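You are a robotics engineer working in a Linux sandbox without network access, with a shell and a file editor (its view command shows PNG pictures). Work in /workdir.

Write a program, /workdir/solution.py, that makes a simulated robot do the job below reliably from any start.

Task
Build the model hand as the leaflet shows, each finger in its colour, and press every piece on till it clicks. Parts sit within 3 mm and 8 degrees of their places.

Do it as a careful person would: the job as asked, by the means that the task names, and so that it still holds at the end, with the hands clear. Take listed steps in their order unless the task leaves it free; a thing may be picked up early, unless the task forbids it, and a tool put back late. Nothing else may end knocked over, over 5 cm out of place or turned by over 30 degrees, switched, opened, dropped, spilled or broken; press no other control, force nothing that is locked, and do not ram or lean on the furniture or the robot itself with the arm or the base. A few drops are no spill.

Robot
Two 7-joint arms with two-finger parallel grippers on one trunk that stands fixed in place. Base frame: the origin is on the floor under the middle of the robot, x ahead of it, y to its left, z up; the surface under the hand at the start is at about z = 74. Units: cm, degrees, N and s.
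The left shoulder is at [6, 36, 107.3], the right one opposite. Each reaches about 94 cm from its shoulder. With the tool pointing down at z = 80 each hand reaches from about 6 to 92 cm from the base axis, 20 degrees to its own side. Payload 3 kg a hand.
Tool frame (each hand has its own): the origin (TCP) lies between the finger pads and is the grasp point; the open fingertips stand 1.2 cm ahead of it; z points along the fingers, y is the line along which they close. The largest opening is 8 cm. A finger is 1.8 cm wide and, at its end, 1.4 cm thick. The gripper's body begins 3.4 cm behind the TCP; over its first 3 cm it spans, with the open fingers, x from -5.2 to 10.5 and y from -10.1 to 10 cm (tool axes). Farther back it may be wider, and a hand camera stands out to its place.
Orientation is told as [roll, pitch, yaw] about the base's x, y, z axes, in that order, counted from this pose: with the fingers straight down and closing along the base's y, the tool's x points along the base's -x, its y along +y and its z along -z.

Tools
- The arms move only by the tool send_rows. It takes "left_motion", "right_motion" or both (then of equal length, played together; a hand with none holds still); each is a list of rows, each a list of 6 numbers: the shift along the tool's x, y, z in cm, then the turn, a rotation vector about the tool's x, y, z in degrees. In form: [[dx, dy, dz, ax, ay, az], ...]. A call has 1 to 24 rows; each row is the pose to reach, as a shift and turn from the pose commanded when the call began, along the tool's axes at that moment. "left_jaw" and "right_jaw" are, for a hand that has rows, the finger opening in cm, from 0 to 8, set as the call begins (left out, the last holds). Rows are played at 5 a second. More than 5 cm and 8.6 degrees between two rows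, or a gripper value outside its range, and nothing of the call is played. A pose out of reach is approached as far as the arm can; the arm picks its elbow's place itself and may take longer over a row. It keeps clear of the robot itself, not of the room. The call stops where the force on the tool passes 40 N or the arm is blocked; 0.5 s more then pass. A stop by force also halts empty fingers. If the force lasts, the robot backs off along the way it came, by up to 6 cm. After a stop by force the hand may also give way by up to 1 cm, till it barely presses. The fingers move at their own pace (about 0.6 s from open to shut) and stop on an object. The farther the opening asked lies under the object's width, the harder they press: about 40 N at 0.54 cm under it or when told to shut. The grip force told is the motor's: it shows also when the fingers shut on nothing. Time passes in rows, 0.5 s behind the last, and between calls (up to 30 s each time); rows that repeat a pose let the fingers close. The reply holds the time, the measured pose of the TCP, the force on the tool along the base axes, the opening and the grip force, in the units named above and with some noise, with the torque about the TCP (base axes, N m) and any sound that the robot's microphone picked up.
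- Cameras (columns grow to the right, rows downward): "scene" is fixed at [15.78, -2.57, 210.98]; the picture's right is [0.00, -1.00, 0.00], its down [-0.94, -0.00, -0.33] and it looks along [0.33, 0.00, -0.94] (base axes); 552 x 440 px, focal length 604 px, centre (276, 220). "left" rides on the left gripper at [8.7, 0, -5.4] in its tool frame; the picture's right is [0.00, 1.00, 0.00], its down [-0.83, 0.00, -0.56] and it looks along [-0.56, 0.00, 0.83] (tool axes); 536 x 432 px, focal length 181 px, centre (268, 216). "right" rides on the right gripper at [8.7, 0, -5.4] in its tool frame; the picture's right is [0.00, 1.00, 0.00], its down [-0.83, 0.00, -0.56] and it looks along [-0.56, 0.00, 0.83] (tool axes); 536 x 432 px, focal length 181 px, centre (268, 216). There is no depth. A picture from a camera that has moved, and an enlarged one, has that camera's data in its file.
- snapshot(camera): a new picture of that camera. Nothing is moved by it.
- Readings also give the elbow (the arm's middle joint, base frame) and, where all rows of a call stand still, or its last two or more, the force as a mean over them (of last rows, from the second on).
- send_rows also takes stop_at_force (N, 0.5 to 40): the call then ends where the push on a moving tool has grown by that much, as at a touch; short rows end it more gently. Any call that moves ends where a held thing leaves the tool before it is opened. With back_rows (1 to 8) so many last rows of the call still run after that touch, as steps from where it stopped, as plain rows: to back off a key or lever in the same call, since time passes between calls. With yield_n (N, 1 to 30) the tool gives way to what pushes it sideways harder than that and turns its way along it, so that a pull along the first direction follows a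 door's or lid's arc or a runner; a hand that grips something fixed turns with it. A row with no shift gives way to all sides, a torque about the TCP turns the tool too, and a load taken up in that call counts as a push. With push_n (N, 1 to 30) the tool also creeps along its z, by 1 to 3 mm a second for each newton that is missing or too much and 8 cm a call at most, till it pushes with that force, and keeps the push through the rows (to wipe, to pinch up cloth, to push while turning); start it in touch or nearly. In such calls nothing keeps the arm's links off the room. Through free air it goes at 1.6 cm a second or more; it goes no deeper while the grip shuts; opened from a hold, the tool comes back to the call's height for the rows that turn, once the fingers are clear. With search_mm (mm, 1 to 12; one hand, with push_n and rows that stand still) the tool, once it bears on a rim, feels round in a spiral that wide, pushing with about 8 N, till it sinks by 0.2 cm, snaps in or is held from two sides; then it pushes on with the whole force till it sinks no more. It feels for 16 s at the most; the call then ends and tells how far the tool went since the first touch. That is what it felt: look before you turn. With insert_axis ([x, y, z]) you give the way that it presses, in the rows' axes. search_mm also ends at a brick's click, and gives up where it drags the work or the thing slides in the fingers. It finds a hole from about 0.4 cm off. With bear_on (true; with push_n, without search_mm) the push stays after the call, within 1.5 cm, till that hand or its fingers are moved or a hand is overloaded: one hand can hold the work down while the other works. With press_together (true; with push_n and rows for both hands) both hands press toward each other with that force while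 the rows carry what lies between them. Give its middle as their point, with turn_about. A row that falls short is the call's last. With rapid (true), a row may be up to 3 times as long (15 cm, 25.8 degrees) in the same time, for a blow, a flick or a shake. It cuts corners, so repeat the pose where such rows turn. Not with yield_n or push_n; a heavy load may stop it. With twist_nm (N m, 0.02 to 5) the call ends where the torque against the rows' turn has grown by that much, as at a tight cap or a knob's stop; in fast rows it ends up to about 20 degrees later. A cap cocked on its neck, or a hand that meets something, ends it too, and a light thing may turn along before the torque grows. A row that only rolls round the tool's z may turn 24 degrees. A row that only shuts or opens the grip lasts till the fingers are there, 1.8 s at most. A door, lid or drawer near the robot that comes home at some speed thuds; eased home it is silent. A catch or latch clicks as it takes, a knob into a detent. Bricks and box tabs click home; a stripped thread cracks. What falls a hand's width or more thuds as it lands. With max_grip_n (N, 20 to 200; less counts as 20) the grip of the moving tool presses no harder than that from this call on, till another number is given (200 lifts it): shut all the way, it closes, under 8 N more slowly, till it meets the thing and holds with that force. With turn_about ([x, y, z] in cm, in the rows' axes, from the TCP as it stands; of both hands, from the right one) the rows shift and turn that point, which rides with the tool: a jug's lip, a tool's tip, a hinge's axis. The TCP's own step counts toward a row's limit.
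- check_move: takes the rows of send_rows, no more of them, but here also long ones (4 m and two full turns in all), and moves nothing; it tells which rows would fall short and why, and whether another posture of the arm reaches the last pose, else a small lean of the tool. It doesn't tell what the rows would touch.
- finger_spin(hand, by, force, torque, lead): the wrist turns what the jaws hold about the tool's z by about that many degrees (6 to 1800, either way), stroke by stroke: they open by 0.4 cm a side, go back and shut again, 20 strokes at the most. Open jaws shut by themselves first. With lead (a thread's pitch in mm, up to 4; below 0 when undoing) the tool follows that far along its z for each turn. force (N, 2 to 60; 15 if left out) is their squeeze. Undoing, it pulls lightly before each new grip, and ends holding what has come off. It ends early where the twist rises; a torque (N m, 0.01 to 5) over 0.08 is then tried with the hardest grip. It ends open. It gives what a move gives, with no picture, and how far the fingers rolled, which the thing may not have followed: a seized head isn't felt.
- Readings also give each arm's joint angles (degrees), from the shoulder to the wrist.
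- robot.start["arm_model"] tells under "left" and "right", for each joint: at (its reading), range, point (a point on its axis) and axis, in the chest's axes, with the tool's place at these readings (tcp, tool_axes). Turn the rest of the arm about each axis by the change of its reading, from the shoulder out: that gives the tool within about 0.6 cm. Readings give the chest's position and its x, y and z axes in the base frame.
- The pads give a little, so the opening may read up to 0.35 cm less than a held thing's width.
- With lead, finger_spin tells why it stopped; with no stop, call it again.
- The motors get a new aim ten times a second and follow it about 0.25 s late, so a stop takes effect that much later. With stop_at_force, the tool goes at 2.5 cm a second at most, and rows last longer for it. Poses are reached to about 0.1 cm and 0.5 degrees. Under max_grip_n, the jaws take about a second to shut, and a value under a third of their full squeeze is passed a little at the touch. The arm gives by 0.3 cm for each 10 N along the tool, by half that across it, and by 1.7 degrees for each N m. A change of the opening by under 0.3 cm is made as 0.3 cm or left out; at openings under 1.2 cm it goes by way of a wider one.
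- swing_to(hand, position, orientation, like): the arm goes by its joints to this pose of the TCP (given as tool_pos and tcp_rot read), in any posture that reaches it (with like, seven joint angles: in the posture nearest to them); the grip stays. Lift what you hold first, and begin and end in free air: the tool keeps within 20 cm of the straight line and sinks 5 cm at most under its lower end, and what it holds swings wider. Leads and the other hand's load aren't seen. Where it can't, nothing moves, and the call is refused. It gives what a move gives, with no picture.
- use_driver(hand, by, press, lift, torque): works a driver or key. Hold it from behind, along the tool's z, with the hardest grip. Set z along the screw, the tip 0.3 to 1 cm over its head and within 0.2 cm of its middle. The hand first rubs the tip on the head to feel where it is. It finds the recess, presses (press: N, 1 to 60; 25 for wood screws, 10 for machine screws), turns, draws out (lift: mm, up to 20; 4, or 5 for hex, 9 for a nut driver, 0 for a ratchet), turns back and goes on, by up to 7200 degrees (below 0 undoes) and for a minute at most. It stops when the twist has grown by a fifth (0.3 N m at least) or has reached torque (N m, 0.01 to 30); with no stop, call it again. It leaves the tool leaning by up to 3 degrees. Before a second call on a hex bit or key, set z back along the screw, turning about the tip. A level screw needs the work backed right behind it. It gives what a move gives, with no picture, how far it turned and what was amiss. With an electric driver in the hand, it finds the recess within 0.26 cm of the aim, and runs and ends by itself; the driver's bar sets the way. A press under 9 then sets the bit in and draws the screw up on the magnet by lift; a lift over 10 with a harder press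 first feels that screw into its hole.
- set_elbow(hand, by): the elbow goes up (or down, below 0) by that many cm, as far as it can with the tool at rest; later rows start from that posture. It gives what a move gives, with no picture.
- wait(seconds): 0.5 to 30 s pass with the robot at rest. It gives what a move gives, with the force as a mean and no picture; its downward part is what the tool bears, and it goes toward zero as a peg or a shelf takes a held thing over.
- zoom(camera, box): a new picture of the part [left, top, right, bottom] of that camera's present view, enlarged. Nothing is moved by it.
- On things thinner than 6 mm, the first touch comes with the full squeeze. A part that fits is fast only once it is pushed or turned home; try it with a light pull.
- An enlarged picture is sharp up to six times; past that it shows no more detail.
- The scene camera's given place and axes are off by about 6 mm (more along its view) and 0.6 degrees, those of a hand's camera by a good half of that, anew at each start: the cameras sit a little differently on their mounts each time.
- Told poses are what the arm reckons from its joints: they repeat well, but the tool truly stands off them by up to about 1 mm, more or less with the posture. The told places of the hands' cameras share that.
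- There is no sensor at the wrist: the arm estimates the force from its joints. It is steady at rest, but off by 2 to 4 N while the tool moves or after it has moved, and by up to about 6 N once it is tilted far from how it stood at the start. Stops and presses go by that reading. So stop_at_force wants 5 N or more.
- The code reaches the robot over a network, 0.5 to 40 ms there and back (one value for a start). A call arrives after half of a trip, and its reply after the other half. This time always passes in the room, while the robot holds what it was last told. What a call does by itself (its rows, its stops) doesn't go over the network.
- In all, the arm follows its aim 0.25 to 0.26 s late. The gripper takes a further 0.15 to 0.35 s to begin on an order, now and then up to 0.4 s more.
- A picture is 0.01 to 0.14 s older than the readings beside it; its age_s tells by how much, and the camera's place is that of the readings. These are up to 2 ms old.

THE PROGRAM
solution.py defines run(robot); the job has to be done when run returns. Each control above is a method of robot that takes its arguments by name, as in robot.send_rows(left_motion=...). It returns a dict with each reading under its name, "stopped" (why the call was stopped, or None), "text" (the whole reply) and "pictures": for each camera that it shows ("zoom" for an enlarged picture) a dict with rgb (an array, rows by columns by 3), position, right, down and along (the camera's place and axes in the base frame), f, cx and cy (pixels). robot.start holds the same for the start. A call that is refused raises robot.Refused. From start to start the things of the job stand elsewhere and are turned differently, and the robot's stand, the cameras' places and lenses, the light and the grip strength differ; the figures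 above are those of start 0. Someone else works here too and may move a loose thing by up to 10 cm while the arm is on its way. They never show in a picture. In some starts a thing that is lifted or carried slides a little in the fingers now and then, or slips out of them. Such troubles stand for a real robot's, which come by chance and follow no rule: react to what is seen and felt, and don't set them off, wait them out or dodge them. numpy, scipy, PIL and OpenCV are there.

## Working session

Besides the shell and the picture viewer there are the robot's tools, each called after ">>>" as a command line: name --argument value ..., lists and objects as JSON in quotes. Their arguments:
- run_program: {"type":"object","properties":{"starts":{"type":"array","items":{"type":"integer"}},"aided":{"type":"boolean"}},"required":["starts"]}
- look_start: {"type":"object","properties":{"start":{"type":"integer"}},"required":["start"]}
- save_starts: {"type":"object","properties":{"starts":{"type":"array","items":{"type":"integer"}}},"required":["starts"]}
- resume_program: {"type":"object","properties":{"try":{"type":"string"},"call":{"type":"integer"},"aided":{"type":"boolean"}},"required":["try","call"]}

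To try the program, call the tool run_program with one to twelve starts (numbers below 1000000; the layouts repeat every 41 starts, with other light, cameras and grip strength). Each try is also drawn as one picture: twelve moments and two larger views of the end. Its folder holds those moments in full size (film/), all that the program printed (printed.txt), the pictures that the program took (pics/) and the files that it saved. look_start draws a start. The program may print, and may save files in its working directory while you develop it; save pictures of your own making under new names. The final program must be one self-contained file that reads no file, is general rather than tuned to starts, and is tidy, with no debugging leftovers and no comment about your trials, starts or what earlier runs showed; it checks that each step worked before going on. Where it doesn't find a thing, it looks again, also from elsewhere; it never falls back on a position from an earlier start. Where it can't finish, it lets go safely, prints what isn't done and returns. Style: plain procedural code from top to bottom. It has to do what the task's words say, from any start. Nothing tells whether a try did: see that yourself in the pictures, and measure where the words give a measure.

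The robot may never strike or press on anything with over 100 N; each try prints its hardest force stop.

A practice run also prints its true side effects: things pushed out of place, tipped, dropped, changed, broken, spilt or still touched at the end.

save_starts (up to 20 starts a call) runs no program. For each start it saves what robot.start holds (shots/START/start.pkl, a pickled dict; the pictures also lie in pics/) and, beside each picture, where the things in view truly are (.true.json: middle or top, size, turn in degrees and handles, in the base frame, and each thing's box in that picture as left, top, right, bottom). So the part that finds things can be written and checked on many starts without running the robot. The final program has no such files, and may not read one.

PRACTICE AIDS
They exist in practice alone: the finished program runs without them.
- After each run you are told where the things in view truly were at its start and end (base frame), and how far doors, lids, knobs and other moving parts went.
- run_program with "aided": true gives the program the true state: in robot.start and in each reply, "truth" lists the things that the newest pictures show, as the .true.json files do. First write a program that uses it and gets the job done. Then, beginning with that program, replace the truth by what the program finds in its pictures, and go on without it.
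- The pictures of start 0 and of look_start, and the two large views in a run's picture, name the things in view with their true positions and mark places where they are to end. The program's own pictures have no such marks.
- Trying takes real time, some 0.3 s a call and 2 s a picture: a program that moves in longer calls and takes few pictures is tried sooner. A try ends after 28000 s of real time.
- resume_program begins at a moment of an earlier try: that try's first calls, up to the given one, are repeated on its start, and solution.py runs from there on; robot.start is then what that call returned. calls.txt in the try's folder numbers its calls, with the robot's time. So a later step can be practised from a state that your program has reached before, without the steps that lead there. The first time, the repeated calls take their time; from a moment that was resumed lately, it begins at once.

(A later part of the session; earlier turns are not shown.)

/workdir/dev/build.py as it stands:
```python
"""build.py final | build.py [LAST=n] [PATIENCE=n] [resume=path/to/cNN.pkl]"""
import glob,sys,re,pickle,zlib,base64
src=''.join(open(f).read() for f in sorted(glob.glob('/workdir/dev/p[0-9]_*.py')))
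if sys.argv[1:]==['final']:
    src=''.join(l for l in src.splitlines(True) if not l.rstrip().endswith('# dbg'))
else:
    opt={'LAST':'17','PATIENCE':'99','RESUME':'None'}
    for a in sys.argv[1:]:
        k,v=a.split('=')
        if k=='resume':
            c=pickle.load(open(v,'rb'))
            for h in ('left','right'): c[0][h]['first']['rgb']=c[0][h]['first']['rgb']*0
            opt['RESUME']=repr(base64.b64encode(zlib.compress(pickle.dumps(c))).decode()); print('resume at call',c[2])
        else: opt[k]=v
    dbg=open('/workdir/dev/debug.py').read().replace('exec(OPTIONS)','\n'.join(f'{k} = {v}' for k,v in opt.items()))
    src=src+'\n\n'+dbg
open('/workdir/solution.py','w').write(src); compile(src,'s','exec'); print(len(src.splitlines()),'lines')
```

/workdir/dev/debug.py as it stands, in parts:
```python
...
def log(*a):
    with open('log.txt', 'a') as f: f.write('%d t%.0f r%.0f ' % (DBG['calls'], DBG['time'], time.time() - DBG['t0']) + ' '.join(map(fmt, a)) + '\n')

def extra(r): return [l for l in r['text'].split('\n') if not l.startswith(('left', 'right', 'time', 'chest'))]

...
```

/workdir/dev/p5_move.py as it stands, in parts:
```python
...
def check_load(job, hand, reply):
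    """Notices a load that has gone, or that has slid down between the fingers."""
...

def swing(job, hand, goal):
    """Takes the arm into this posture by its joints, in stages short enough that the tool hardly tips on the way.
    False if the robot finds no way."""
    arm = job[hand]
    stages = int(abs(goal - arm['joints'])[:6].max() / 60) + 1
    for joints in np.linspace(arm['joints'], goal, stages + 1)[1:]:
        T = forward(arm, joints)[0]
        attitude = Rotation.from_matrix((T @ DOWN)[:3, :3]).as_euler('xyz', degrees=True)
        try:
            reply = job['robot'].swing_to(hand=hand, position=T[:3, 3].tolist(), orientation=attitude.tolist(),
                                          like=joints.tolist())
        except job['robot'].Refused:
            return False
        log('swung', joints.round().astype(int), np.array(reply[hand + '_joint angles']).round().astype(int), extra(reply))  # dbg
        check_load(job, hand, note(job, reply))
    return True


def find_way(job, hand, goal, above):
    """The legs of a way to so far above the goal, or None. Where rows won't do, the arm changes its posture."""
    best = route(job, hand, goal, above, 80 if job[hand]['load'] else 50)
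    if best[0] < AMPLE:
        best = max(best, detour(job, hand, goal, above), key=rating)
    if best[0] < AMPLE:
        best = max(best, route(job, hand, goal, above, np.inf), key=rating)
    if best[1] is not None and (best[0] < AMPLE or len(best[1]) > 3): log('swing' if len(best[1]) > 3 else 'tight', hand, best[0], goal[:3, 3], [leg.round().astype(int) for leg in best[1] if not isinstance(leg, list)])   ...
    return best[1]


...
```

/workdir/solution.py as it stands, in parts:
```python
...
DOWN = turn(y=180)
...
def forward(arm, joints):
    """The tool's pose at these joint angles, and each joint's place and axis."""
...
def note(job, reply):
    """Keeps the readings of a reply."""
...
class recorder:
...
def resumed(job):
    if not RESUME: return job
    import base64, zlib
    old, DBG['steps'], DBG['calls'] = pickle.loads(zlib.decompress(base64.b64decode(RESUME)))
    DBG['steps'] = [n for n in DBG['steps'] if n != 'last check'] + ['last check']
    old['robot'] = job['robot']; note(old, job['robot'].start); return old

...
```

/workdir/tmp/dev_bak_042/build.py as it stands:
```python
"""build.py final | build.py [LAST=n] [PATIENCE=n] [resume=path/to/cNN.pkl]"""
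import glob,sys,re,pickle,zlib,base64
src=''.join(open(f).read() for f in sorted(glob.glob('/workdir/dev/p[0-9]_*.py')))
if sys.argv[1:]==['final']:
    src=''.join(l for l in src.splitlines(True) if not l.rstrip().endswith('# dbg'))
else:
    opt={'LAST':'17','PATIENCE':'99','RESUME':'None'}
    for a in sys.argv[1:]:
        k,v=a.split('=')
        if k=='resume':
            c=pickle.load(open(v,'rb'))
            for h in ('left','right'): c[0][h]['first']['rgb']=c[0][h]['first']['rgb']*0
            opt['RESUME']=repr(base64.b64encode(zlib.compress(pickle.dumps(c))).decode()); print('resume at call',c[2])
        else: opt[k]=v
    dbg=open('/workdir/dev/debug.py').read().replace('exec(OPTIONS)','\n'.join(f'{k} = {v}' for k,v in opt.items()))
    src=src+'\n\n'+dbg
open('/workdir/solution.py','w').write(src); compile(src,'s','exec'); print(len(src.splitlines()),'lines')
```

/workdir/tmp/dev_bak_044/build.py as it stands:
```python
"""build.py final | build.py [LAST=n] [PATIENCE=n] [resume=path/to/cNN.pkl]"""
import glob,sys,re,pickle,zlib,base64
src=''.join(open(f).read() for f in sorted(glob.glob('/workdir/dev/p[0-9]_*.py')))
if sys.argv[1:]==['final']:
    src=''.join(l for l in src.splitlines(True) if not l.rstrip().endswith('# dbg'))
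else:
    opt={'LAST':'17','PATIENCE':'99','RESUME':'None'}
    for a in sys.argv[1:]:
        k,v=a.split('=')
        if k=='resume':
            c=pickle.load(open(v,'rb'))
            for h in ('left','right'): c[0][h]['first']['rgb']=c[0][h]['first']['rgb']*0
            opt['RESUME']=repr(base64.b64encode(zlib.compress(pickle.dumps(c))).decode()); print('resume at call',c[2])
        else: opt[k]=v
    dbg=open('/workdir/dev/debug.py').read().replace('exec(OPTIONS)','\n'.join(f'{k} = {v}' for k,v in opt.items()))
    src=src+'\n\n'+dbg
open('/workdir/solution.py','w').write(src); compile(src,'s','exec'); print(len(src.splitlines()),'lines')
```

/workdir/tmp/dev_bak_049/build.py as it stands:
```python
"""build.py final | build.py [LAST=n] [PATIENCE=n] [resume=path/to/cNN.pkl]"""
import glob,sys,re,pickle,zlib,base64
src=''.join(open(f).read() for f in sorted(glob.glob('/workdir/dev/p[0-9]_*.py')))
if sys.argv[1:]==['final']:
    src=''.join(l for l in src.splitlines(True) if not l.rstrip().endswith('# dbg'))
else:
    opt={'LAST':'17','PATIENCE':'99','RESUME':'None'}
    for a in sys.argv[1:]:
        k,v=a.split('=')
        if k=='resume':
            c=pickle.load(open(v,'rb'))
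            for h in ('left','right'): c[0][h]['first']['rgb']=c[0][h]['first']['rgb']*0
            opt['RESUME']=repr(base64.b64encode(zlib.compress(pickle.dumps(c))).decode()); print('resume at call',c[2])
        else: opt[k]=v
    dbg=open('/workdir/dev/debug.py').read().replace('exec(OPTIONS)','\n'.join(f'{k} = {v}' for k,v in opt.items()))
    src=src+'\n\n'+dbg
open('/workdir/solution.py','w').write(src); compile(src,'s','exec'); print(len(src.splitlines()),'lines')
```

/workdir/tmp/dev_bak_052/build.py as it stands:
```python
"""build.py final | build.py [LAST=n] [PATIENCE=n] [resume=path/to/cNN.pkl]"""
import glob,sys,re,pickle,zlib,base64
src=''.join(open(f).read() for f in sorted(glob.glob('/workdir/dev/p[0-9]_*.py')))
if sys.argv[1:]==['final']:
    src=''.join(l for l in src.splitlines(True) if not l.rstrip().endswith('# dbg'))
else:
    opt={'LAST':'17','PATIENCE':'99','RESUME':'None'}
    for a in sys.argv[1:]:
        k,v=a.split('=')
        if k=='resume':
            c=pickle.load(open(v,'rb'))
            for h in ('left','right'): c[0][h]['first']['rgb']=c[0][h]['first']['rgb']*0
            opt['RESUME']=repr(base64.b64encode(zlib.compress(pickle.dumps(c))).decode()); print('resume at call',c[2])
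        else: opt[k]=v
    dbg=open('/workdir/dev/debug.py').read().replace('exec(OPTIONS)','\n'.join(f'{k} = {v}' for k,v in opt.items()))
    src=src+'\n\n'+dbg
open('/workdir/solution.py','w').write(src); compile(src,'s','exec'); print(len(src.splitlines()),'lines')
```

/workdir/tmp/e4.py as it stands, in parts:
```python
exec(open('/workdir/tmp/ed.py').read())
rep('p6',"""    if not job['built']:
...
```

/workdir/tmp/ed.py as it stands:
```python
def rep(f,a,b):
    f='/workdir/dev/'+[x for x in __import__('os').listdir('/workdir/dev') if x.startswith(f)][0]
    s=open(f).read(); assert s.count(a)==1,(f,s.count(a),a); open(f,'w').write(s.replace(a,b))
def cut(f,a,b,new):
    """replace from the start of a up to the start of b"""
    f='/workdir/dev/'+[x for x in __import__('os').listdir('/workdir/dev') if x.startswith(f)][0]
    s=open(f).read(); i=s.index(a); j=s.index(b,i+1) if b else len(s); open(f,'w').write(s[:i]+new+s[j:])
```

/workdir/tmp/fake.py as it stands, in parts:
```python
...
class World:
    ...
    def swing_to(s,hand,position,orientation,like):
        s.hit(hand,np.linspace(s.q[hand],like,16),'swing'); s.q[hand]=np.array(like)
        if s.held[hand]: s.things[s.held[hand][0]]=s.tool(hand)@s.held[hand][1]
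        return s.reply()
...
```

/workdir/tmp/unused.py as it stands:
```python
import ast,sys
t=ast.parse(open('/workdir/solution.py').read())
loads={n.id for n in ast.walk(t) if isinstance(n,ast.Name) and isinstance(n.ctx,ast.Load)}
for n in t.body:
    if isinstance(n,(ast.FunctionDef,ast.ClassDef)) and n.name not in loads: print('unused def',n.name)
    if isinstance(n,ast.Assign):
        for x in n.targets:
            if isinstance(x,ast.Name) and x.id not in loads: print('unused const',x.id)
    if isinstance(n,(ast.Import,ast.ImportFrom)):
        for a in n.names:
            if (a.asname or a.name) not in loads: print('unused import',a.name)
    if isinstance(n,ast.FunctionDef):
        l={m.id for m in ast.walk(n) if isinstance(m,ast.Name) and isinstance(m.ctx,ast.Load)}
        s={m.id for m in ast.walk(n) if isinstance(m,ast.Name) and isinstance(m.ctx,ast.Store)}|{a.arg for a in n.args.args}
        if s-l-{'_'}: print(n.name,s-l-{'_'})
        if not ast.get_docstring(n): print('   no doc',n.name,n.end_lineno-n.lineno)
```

```bash
cd /workdir; python dev/build.py LAST=5 resume=runs/052_start664/t180.pkl; cat >> solution.py <<'E'

def run(robot):
    robot = recorder(robot)
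    job = resumed({'robot': robot}); arm = job['left']
    def go(q):
        T = forward(arm, q)[0]
        att = Rotation.from_matrix((T @ DOWN)[:3, :3]).as_euler('xyz', degrees=True)
        a = arm['joints'].round().astype(int)
        try:
            r = note(job, robot.swing_to(hand='left', position=T[:3, 3].tolist(), orientation=att.tolist(), like=list(map(float, q))))
            print('ok ', a, q.round().astype(int), arm['joints'].round().astype(int)); return True
        except robot.Refused as e:
            print('REF', a, q.round().astype(int), str(e)[:40]); return False
    home = np.array([5, 10, 0, 135, 0, 35, -8.])
    for _ in range(12):
        q = arm['joints']
        if abs(q - home).max() < 3: break
        if not any(go(q + s * (home - q)) for s in (1, 0.7, 0.5, 0.33, 0.2, 0.1, 0.05, 0.0)): break
E
```

```text
resume at call 180
2110 lines
```

>>> resume_program --try "052_start664" --call 180 --aided true

```text
start 664: the program ran to its end; ended at 268 s after 16 calls; force stops 0; side effects: model orange0 is still touched; picture: runs/056_start664/film.png
truly, at the start (base frame, cm): wrist stand middle [62.7, -4.0, 77.8], turned 2.0 degrees; printed palm middle [73.1, -26.6, 79.3], turned -90.0 degrees; red knuckle joint middle [54.6, 20.6, 75.0], turned 81.0 degrees; red finger tip middle [55.3, 27.4, 74.9], turned 108.0 degrees; orange knuckle joint middle [66.8, 9.1, 75.8], turned -111.0 degrees; orange finger joint middle [50.0, -20.1, 75.8], turned -13.0 degrees; orange finger tip middle [37.3, 12.2, 74.8], turned 147.0 degrees; yellow knuckle joint middle [69.1, -38.5, 74.9], turned -61.0 degrees; yellow finger joint middle [77.1, 22.4, 74.9], turned -23.0 degrees; yellow finger tip middle [83.5, -28.6, 74.8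], turned -14.0 degrees; green knuckle joint middle [66.7, -14.2, 74.9], turned 75.0 degrees; green finger joint middle [77.0, 11.9, 74.9], turned 109.0 degrees; green finger tip middle [71.0, 30.4, 74.8], turned 4.0 degrees; blue knuckle joint middle [85.3, -19.2, 74.9], turned 172.0 degrees; blue finger joint middle [54.8, 8.6, 74.8], turned -58.0 degrees; blue finger tip middle [66.2, 20.6, 75.6], turned 132.0 degrees
truly, at the end (base frame, cm): wrist stand middle [48.1, -4.1, 77.8], turned 0.0 degrees; printed palm middle [46.4, -4.1, 85.0], turned 0.0 degrees; red knuckle joint middle [41.3, -4.1, 85.8], turned 93.0 degrees; red finger tip middle [41.3, -4.1, 88.3], turned 90.0 degrees; orange knuckle joint middle [56.9, 31.6, 88.6], turned 78.0 degrees; orange finger joint middle [50.0, -20.1, 75.8], turned -13.0 degrees; orange finger tip middle [37.3, 12.2, 74.8], turned 147.0 degrees; yellow knuckle joint middle [69.1, -38.5, 74.9], turned -61.0 degrees; yellow finger joint middle [77.1, 22.4, 74.9], turned -23.0 degrees; yellow finger tip middle [83.5, -28.6, 74.8], turned -14.0 degrees; green knuckle joint middle [66.7, -14.2, 74.9], turned 75.0 degrees; green finger joint middle [77.0, 11.9, 74.9], turned 109.0 degrees; green finger tip middle [71.0, 30.4, 74.8], turned 4.0 degrees; blue knuckle joint middle [85.3, -19.2, 74.9], turned 172.0 degrees; blue finger joint middle [54.8, 8.6, 74.8], turned -58.0 degrees; blue finger tip middle [66.2, 20.6, 75.6], turned 132.0 degrees
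REF [  9  27  17  93 164 -33  -9] [  5  10   0 135   0  35  -8] it found no way there; nothing moved
REF [  9  27  17  93 164 -33  -9] [  6  15   5 122  49  15  -8] it found no way there; nothing moved
REF [  9  27  17  93 164 -33  -9] [  7  18   9 114  82   1  -9] it found no way there; nothing moved
REF [  9  27  17  93 164 -33  -9] [  7  21  12 107 110 -10  -9] it found no way there; nothing moved
ok  [  9  27  17  93 164 -33  -9] [  8  23  14 101 131 -19  -9] [  9  23  13 102 131 -19  -8]
REF [  9  23  13 102 131 -19  -8] [  5  10   0 135   0  35  -8] it found no way there; nothing moved
REF [  9  23  13 102 131 -19  -8] [  6  14   4 125  39  19  -8] it found no way there; nothing moved
REF [  9  23  13 102 131 -19  -8] [  7  17   7 118  65   8  -8] it found no way there; nothing moved
REF [  9  23  13 102 131 -19  -8] [  7  19   9 113  88  -1  -8] it found no way there; nothing moved
ok  [  9  23  13 102 131 -19  -8] [  8  21  10 108 105  -8  -8] [  8  21  10 108 106  -8  -9]
REF [  8  21  10 108 106  -8  -9] [  5  10   0 135   0  35  -8] it found no way there; nothing moved
REF [  8  21  10 108 106  -8  -9] [  6  13   3 127  32  22  -8] it found no way there; nothing moved
REF [  8  21  10 108 106  -8  -9] [  7  15   5 121  53  13  -9] it found no way there; nothing moved
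REF [  8  21  10 108 106  -8  -9] [  7  17   7 117  71   6  -9] it found no way there; nothing moved
ok  [  8  21  10 108 106  -8  -9] [  8  18   8 113  85   1  -9] [  8  18   8 113  85   1  -8]
ok  [  8  18   8 113  85   1  -8] [  5  10   0 135   0  35  -8] [  6  10  -2 135   1  35  -9]
```

```bash
cd /workdir; python - <<'E'
exec(open('/workdir/tmp/ed.py').read())
cut('p5','def swing(','def find_way(','''def swing(job, hand, goal):
    """Takes the arm into this posture by its joints, in shorter stages where the robot finds no way for the whole.
    False if it doesn't get there."""
    arm, share = job[hand], 1
    for _ in range(30):
        joints = arm['joints'] + share * (goal - arm['joints'])
        T = forward(arm, joints)[0]
        attitude = Rotation.from_matrix((T @ DOWN)[:3, :3]).as_euler('xyz', degrees=True)
        try:
            reply = job['robot'].swing_to(hand=hand, position=T[:3, 3].tolist(), orientation=attitude.tolist(),
                                          like=joints.tolist())
        except job['robot'].Refused:
            share /= 2
            continue
        log('swung', joints.round().astype(int), np.array(reply[hand + '_joint angles']).round().astype(int), extra(reply))  # dbg
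        check_load(job, hand, note(job, reply))
        if share == 1:
            return True
        share = 1
    return False


''')
E
python dev/build.py LAST=5 resume=runs/052_start664/t180.pkl
```

```text
resume at call 180
2114 lines
```

>>> resume_program --try "052_start664" --call 180 --aided true

```text
start 664: the program ran to its end; ended at 365 s after 77 calls; force stops 0; side effects: none; picture: runs/057_start664/film.png
truly, at the start (base frame, cm): wrist stand middle [62.7, -4.0, 77.8], turned 2.0 degrees; printed palm middle [73.1, -26.6, 79.3], turned -90.0 degrees; red knuckle joint middle [54.6, 20.6, 75.0], turned 81.0 degrees; red finger tip middle [55.3, 27.4, 74.9], turned 108.0 degrees; orange knuckle joint middle [66.8, 9.1, 75.8], turned -111.0 degrees; orange finger joint middle [50.0, -20.1, 75.8], turned -13.0 degrees; orange finger tip middle [37.3, 12.2, 74.8], turned 147.0 degrees; yellow knuckle joint middle [69.1, -38.5, 74.9], turned -61.0 degrees; yellow finger joint middle [77.1, 22.4, 74.9], turned -23.0 degrees; yellow finger tip middle [83.5, -28.6, 74.8], turned -14.0 degrees; green knuckle joint middle [66.7, -14.2, 74.9], turned 75.0 degrees; green finger joint middle [77.0, 11.9, 74.9], turned 109.0 degrees; green finger tip middle [71.0, 30.4, 74.8], turned 4.0 degrees; blue knuckle joint middle [85.3, -19.2, 74.9], turned 172.0 degrees; blue finger joint middle [54.8, 8.6, 74.8], turned -58.0 degrees; blue finger tip middle [66.2, 20.6, 75.6], turned 132.0 degrees
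truly, at the end (base frame, cm): wrist stand middle [48.1, -4.1, 77.8], turned 0.0 degrees; printed palm middle [46.4, -4.1, 85.0], turned 0.0 degrees; red knuckle joint middle [41.3, -4.1, 85.8], turned 93.0 degrees; red finger tip middle [41.3, -4.1, 88.3], turned 90.0 degrees; orange knuckle joint middle [44.6, -4.1, 90.8], turned -63.0 degrees; orange finger joint middle [50.0, -20.1, 75.8], turned -13.0 degrees; orange finger tip middle [37.3, 12.2, 74.8], turned 147.0 degrees; yellow knuckle joint middle [69.1, -38.5, 74.9], turned -61.0 degrees; yellow finger joint middle [77.1, 22.4, 74.9], turned -23.0 degrees; yellow finger tip middle [83.5, -28.6, 74.8], turned -14.0 degrees; green knuckle joint middle [66.7, -14.2, 74.9], turned 75.0 degrees; green finger joint middle [77.0, 11.9, 74.9], turned 109.0 degrees; green finger tip middle [71.0, 30.4, 74.8], turned 4.0 degrees; blue knuckle joint middle [85.3, -19.2, 74.9], turned 172.0 degrees; blue finger joint middle [54.8, 8.6, 74.8], turned -58.0 degrees; blue finger tip middle [66.2, 20.6, 75.6], turned 132.0 degrees
The model hand is built.
```

```bash
cd /workdir; grep -E 'swung|REFUSED' runs/057_start664/log.txt | cut -c1-110 | head -20; python dev/build.py final; python tmp/unused.py; awk 'length>120' solution.py; grep -n -E "dbg|log\(|keep\(|open\(|pickle|truth" solution.py; cat dev/p3_find.py | grep -v '# dbg$'
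```

```text
182 t262 r7 REFUSED swing_to it found no way there; nothing moved
183 t262 r7 REFUSED swing_to it found no way there; nothing moved
184 t264 r10 swung [  8  22  13 103 123 -16  -9] [  8  22  12 103 126 -15 -12] ()
185 t264 r10 REFUSED swing_to it found no way there; nothing moved
186 t264 r11 REFUSED swing_to it found no way there; nothing moved
187 t266 r13 swung [  7  19   9 111  94  -3 -11] [  7  19   9 111  97  -3 -14] ()
188 t268 r18 swung [  5  10   0 135   0  35  -9] [  6  10  -2 135   1  35 -10] ()
189 t270 r21 swung [  5  10   0 135   0  35  32] [  6  10  -1 135   0  35  32] ()
190 t271 r23 swung [ 14  10  -9 135   3  35  30] [ 12  10  -6 135   2  35  31] ()
1982 lines
   no doc unit 1
   no doc heading 1
   no doc wrap 1
   no doc shift 3
   no doc turn_of 1
   no doc apply 1
   no doc placed 1
   no doc lowest 1
   no doc raised 1
   no doc box 1
   no doc peg 1
   no doc label 1
   no doc sample 2
   no doc silhouette 5
   no doc middle 1
   no doc footprint 5
   no doc heights_at 2
   no doc main_axis 1
   no doc spare_of 1
   no doc rest_pose 1
   no doc stand_grips 3
   no doc move 1
   no doc jaws 2
unused def run
243:    colour = np.log(cv2.GaussianBlur(picture['rgb'].astype(np.float32), (0, 0), 0.8) + 6)


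# ---------------------------------------------------------------- finding things

CELL = 0.25
CORNER = np.array([10.0, -75.0])
GRID = CORNER + CELL * np.dstack(np.mgrid[:420, :600])
ON_TABLE = [1.5, 1.5, 0.01, 0.01, 0.01, 10]
WOODEN = ('long board', 'short board', 'stand', 'rack')


def looks(name):
    """The parts of a thing that show its outline, by their colour."""
    if name in PIECES:
        return {name[0]: SHAPES[name]}
    if name == 'palm':
        return {'grey': SHAPES[name]}
    return {'wood': SHAPES[name] if name == 'rack' else SHAPES[name][:1]}


def middle(name, T):
    return apply(T, PALM_MIDDLE if name == 'palm' else (0, 0, PIECES[name][1] / 2 if name in PIECES else 2))


def inside_by(view, point):
    """How far a point lies inside the border of a view."""
    pixel, depth = project(view, point)
    return min(*pixel, *(view['light'].shape[::-1] - pixel)) * depth / view['f'] if depth > 3 else -np.inf


def showing(views, point, size):
    """The sharpest views of a thing of this size at this point; two from one place only if the first cuts it off."""
    chosen, whole = [], []
    for view in sorted(views, key=lambda v: np.linalg.norm(point - v['eye']) / v['f']):
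        room = inside_by(view, point)
        if room > -size / 4 and all(np.linalg.norm(view['eye'] - eye) > 0.5 for eye in whole):
            chosen.append(view)
            whole += [view['eye']] * int(room > size / 2)
    return chosen[:4]


def colour_map(views, colour, z):
    """From above, at the level z: the middle one of the scores that the views give, 0 where none tells."""
    points = np.dstack([GRID, np.full(GRID.shape[:2], z)])
    maps = []
    for view in views:
        score, known = (sample(image, project(view, points)[0]) for image in colour_scores(view, colour))
        maps.append(np.where(known > 0.9, score, np.inf))
    maps = np.sort(maps, 0)
    told = np.isfinite(maps).sum(0)
    return np.where(told > 0, np.take_along_axis(maps, np.maximum(told[None] - 1, 0) // 2, 0)[0], 0).astype(np.float32)


def best_rectangle(scores, length, width, angles):
    """The pose on the table of the rectangle that has the best scores inside and the worst round it."""
    small = cv2.resize(np.clip(scores, -1, 1), None, fx=0.5, fy=0.5, interpolation=cv2.INTER_AREA)
    x, y = 2 * CELL * np.mgrid[-50:51, -50:51]
    found = []
    for angle in angles:
        c, s = np.cos(np.radians(angle)), np.sin(np.radians(angle))
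        beyond = np.maximum(abs(x * c + y * s) - length / 2, abs(y * c - x * s) - width / 2)
        fits = cv2.filter2D(small, -1, ((beyond < 0) - 0.6 * ((beyond > 0) & (beyond < 1.5))).astype(np.float32))
        i, j = np.unravel_index(np.argmax(fits), fits.shape)
        found.append((fits[i, j], angle, *GRID[2 * i, 2 * j]))
    _, angle, x, y = max(found)
    return shift(x, y, TABLE) @ turn(z=angle)


def footprint(parts, margin=0.0):
    mask = np.zeros(GRID.shape[:2], np.uint8)
    for part in parts:
        corners = (part[:, 1::-1] - CORNER[::-1]) / CELL * 16
        cv2.fillConvexPoly(mask, cv2.convexHull(corners.astype(np.int32)), 1, shift=4)
    return cv2.distanceTransform(1 - mask, cv2.DIST_L2, 3) <= margin / CELL


def table_edge(view, start, way):
    """How far from start the table goes along this way: to the first step in brightness or colour."""
    steps = np.arange(0, 30, 0.25)
    points = start + steps[:, None, None] * np.array(way) + np.arange(-7, 7, 0.5)[:, None] * np.cross(way, (0, 0, 1))
    pixels = project(view, points)[0]
    strip = np.median(np.dstack([sample(view['light'], pixels), 2 * sample(view['chroma'], pixels)]), 1)
    change = np.linalg.norm(strip[4:] - strip[:-4], axis=1) > 0.25
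    return steps[np.argmax(change) + 3] if change.any() else steps[-1]


def open_table(edges, leaflet):
    """The cells of the table, without those behind the leaflet."""
    inside = (GRID[..., 0] > edges['near']) & (GRID[..., 1] < edges['left']) & (GRID[..., 1] > edges['right'])
    return inside & ~footprint(placed(leaflet, [box(0.3, 60, -21.5, 21.5, 0, 0)]))


def best_fit(name, guesses, views, spread, reaches):
    """Fits a thing roughly from each guess and finely from the best three; gives (quality, pose)."""
    rough = sorted((fit(T, looks(name), views[:2], spread, reaches) for T in guesses), key=lambda found: -found[0])
    return max((fit(T, looks(name), views, spread) for _, T in rough[:3]), key=rating)


def share_out(fits, least):
    """From fits {(spot, name): (quality, pose)}, each name's pose such that all go best with a spot of their own."""
    spots, names = (list(dict.fromkeys(key[k] for key in fits)) for k in (0, 1))
    gains = np.array([[max(0, fits[spot, name][0] - least) for name in names] for spot in spots])
    gains = gains.reshape(len(spots), len(names))
    return {names[j]: fits[spots[i], names[j]][1] for i, j in zip(*linear_sum_assignment(-gains)) if gains[i, j] > 0}


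def find_leaflet(views):
    """The leaflet's pose: where its rim is white in these views and the ground just outside is not."""
    inside, outside = (np.array([(-out, y, max(0, -out)) for y in range(-20, 21)]
                                + [(0.53 * z, side * (21 + out), z) for side in (-1, 1) for z in range(1, 24)])
                       for out in (-0.6, 0.6))
    places = np.mgrid[62:100:0.5, -20:24:0.5, TABLE:TABLE + 1].reshape(3, -1, 1).transpose(1, 2, 0)
    found = []
    for yaw in range(-20, 21, 2):
        gain = sum(sign * sample(np.clip(colour_scores(view, 'white')[0], -1, 1),
                                 project(view, places + apply(turn(z=yaw), rim))[0], -1)
                   for view in views for sign, rim in ((1, inside), (-1, outside))).sum(1)
        found.append((gain.max(), yaw, *places[gain.argmax(), 0]))
    _, yaw, x, y, z = max(found)
    return shift(x, y, z) @ turn(z=yaw)


def right_way_round(stand, views):
    """The stand's pose, turned by half a turn if the lettering shows at +y and not at -y."""
    x, y = np.mgrid[-3.5:3.5:0.1, 2.9:4.4:0.1]
    marks = {-1: [], 1: []}
    for view in showing(views, stand[:3, 3], 12):
        clear = view['open'] * (1 - cv2.dilate(silhouette(view, placed(stand, STUMP)), np.ones((9, 9))))
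        for side in marks:
            pixels = project(view, apply(stand, np.dstack([x, side * y, 0 * x + 2])))[0]
            light, seen = sample(view['light'], pixels), sample(clear, pixels) > 0.9
            if seen.mean() > 0.5:
                marks[side].append(np.median(abs(light[3:] - light[:-3])[seen[3:] & seen[:-3]]))
    front, back = (max(marks[side], default=0.03) for side in (-1, 1))
    return stand @ turn(z=180) if back > 1.2 * front else stand


def find_wooden(views, free):
    """The poses of the boards, the stand and the rack."""
    wood = np.where(free, colour_map(views, 'wood', TABLE + 1.2), -1)
    untried, fits = wood.copy(), {}
    for spot, size in enumerate(WOODEN):
        rough = best_rectangle(untried, *np.ptp(SHAPES[size][0], axis=0)[:2], range(0, 180, 5))
        seen = showing(views, rough[:3, 3], 18)
        near = np.where(footprint(placed(rough, SHAPES[size][:1]), 3), untried, -1)
        for name in WOODEN:
            T = best_rectangle(near, *np.ptp(SHAPES[name][0], axis=0)[:2], range(0, 180, 5))
            fits[spot, name] = fit(T, looks(name), seen, ON_TABLE, (1.5, 1.2, 0.8, 0.5, 0.3, 0.2)) if seen else (0, T)
        best = max(WOODEN, key=lambda name: fits[spot, name][0])
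        untried[footprint(placed(fits[spot, best][1], SHAPES[best][:1]), 0.7)] = -1
    return share_out(fits, 0.25)


def find_palm(views, free, floor):
    """The palm's pose, lying on either face or upright on a grey patch within the free cells, or None."""
    grey = colour_map(views, 'grey', TABLE + 2.5)
    spots, found = [], [(0.4, None)]
    for least in (0, 2, 3.5):
        labels, count = ndimage.label(ndimage.binary_opening((grey > least) & free, np.ones((5, 5))))
        for patch in (GRID[labels == k + 1] for k in range(count)):
            spot = patch.mean(0)
            if 8 < len(patch) * CELL ** 2 < 200 and all(np.linalg.norm(spot - other) > 1.5 for other in spots):
                spots.append(spot)
    for spot in spots:
        point = np.r_[spot, TABLE + 2]
        seen = showing([view for view in views if inside_by(view, point) > 6], point, 12)
        ways = [shift(z=1.4) @ turn(x=tilt) for tilt in (90, -90)] + [shift(x, 0, 4.8) for x in (0, -3, 3)]
        guesses = [shift(*spot, TABLE) @ turn(z=yaw) @ way @ shift(*-PALM_MIDDLE)
                   for way in ways for yaw in range(0, 360, 30)]
        if seen:
            found.append(best_fit('palm', guesses, seen, [2, 2, 0.7, 8, 8, 25], (2, 1.5, 1, 0.7, 0.5)))
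    pose = max(found, key=rating)[1]
    return None if pose is None else grounded('palm', pose, floor, views)


def heights_at(heights, points):
    i, j = np.moveaxis(np.rint((points[..., :2] - CORNER) / CELL).astype(int), -1, 0)
    return heights[np.clip(i, 0, heights.shape[0] - 1), np.clip(j, 0, heights.shape[1] - 1)]


def main_axis(points):
    return np.linalg.eigh(np.cov(points.T))[1][:, -1]


def patches(views, colour, floor):
    """The patches of this colour on the things whose heights floor gives, each as points on a level."""
    found = []
    for view in sorted(views, key=lambda v: (v['eye'][2] - TABLE) / v['f']):
        score, known = colour_scores(view, colour)
        count, labels = cv2.connectedComponents(((score > 0) & (known > 0) & ~view['taken']).astype(np.uint8))
        for k in range(1, count):
            pixels = np.argwhere(labels == k)[:, ::-1]
            levels = TABLE + np.array([0.9, 1.9, 2.9])
            points = np.array([on_level(view, pixels.mean(0), z) for z in levels])
            area = len(pixels) * (project(view, points[0])[1] / view['f']) ** 2
            if len(pixels) < 6 or not 1.2 < area < 60 or heights_at(floor, points[0]) > TABLE + 15:
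                continue
            votes = [np.mean([np.prod([sample(image, [[project(other, point)[0]]])
                                       for image in colour_scores(other, colour)])
                              for other in showing(views, point, 0) or [view]]) for point in points]
            votes -= 0.2 * abs(levels - 0.9 - heights_at(floor, points))
            patch = on_level(view, pixels, levels[np.argmax(votes)])
            if max(votes) > 0 and all(np.linalg.norm((patch.mean(0) - other.mean(0))[:2]) > 1.3 for other in found):
                found.append(patch)
    return found


def fit_piece(name, patch, views, floor):
    """The best pose for this piece on a patch: lying either way round, leaning, or standing on the floor there."""
    centre = shift(z=-PIECES[name][1] / 2 - (0.15 if PIECES[name][2] else 0))
    ways = [turn(z=heading(main_axis(patch)) + extra) @ turn(y=90) for extra in (0, 180, 60, 120, 240, 300)]
    guesses = [shift(*patch.mean(0)) @ way @ centre for way in ways + [np.eye(4)]]
    quality, T = best_fit(name, guesses, views, [1, 1, 0.5, 15, 15, 30], (1.0, 0.7, 0.4, 0.2))
    if abs(T[2, 2]) < 0.9:
        return quality, T
    ground = np.median(heights_at(floor, apply(T, CLOUDS[name])))
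    return fit(shift(*middle(name, T)[:2], ground), looks(name), views, ON_TABLE)


def fit_patch(names, patch, views, floor):
    """For each piece its best fit to a patch or, as this may be of two that touch, to one of its halves."""
    fits = {name: fit_piece(name, patch, views, floor) for name in names}
    if max(quality for quality, _ in fits.values()) < 0.75:
        for name, half in itertools.product(names, np.array_split(patch[np.argsort(patch @ main_axis(patch))], 2)):
            fits[name] = max(fits[name], fit_piece(name, half, views, floor), key=rating)
    return fits


def find_pieces(views, names, floor, near=None):
    """The poses of those of these pieces that show; with near, only round that point."""
    found = {}
    for colour in dict.fromkeys(name[0] for name in names):
        left, count = [name for name in names if name[0] == colour], None
        for view in views:
            view['taken'] = np.zeros(view['light'].shape, bool)
        while left and len(found) != count:
            fits, count = {}, len(found)
            for spot, patch in enumerate(patches(views, colour, floor)):
                seen = showing(views, patch.mean(0), 5)
                if seen and (near is None or np.linalg.norm((patch.mean(0) - near)[:2]) < 3):
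                    fits.update({(spot, name): best for name, best in fit_patch(left, patch, seen, floor).items()})
            for name, T in share_out(fits, 0.45).items():
                if all(np.linalg.norm(middle(name, T) - middle(*other)) > 1.3 for other in found.items()):
                    found[name] = grounded(name, T, floor, views)
                    left.remove(name)
                    for view in views:
                        covered = silhouette(view, placed(T, SHAPES[name]))
                        view['taken'] |= ndimage.binary_dilation(covered, iterations=3)
    return found


def grounded(name, T, floor, views):
    """A part's measured pose, never below the table.
    Where it lies about flat on even ground, it is laid exactly so and fitted again."""
    centre = middle(name, T)
    if name == 'palm':
        half, up, lean, play = 1.2, T[:3, 1] * np.sign(T[2, 1]), 4.5, 0.35
    else:
        half, up, lean, play = 0.97 * PIECES[name][0], unit((0, 0, 1) - T[2, 2] * T[:3, 2] + 1e-9), 10, 0.7
    under = heights_at(floor, apply(T, CLOUDS[name]))
    ground = np.median(under)
    even = np.mean(abs(under - ground) < 0.2) > 0.7
    if even and up[2] > np.cos(np.radians(lean)) and abs(centre[2] - half - ground) < play:
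        flat = shift(*centre[:2], ground + half) @ turning(up, (0, 0, 1)) @ shift(*-centre) @ T
        return fit(flat, looks(name), showing(views, centre, 5), ON_TABLE)[1]
    return raised(T, max(0, TABLE - lowest(T, SHAPES[name])))


def height_map(things):
    """The height of the highest thing over each cell."""
    heights = np.full(GRID.shape[:2], TABLE, np.float32)
    for name, T in things.items():
        for part in placed(T, SHAPES[name]):
            low, high = ((edge[:2] - CORNER) / CELL for edge in (part.min(0), part.max(0)))
            window = tuple(slice(max(0, int(a)), max(0, int(b) + 2)) for a, b in zip(low, high))
            faces = ConvexHull(part).equations
            level = GRID[window] @ faces[:, :2].T + faces[:, 3] - 0.1
            up = faces[:, 2] > 0.02
            top = np.min(-level[..., up] / faces[up, 2], -1)
            inside = (level + top[..., None] * faces[:, 2]).max(-1) < 0.02
            heights[window] = np.where(inside, np.maximum(heights[window], top - 0.1), heights[window])
    return heights
```

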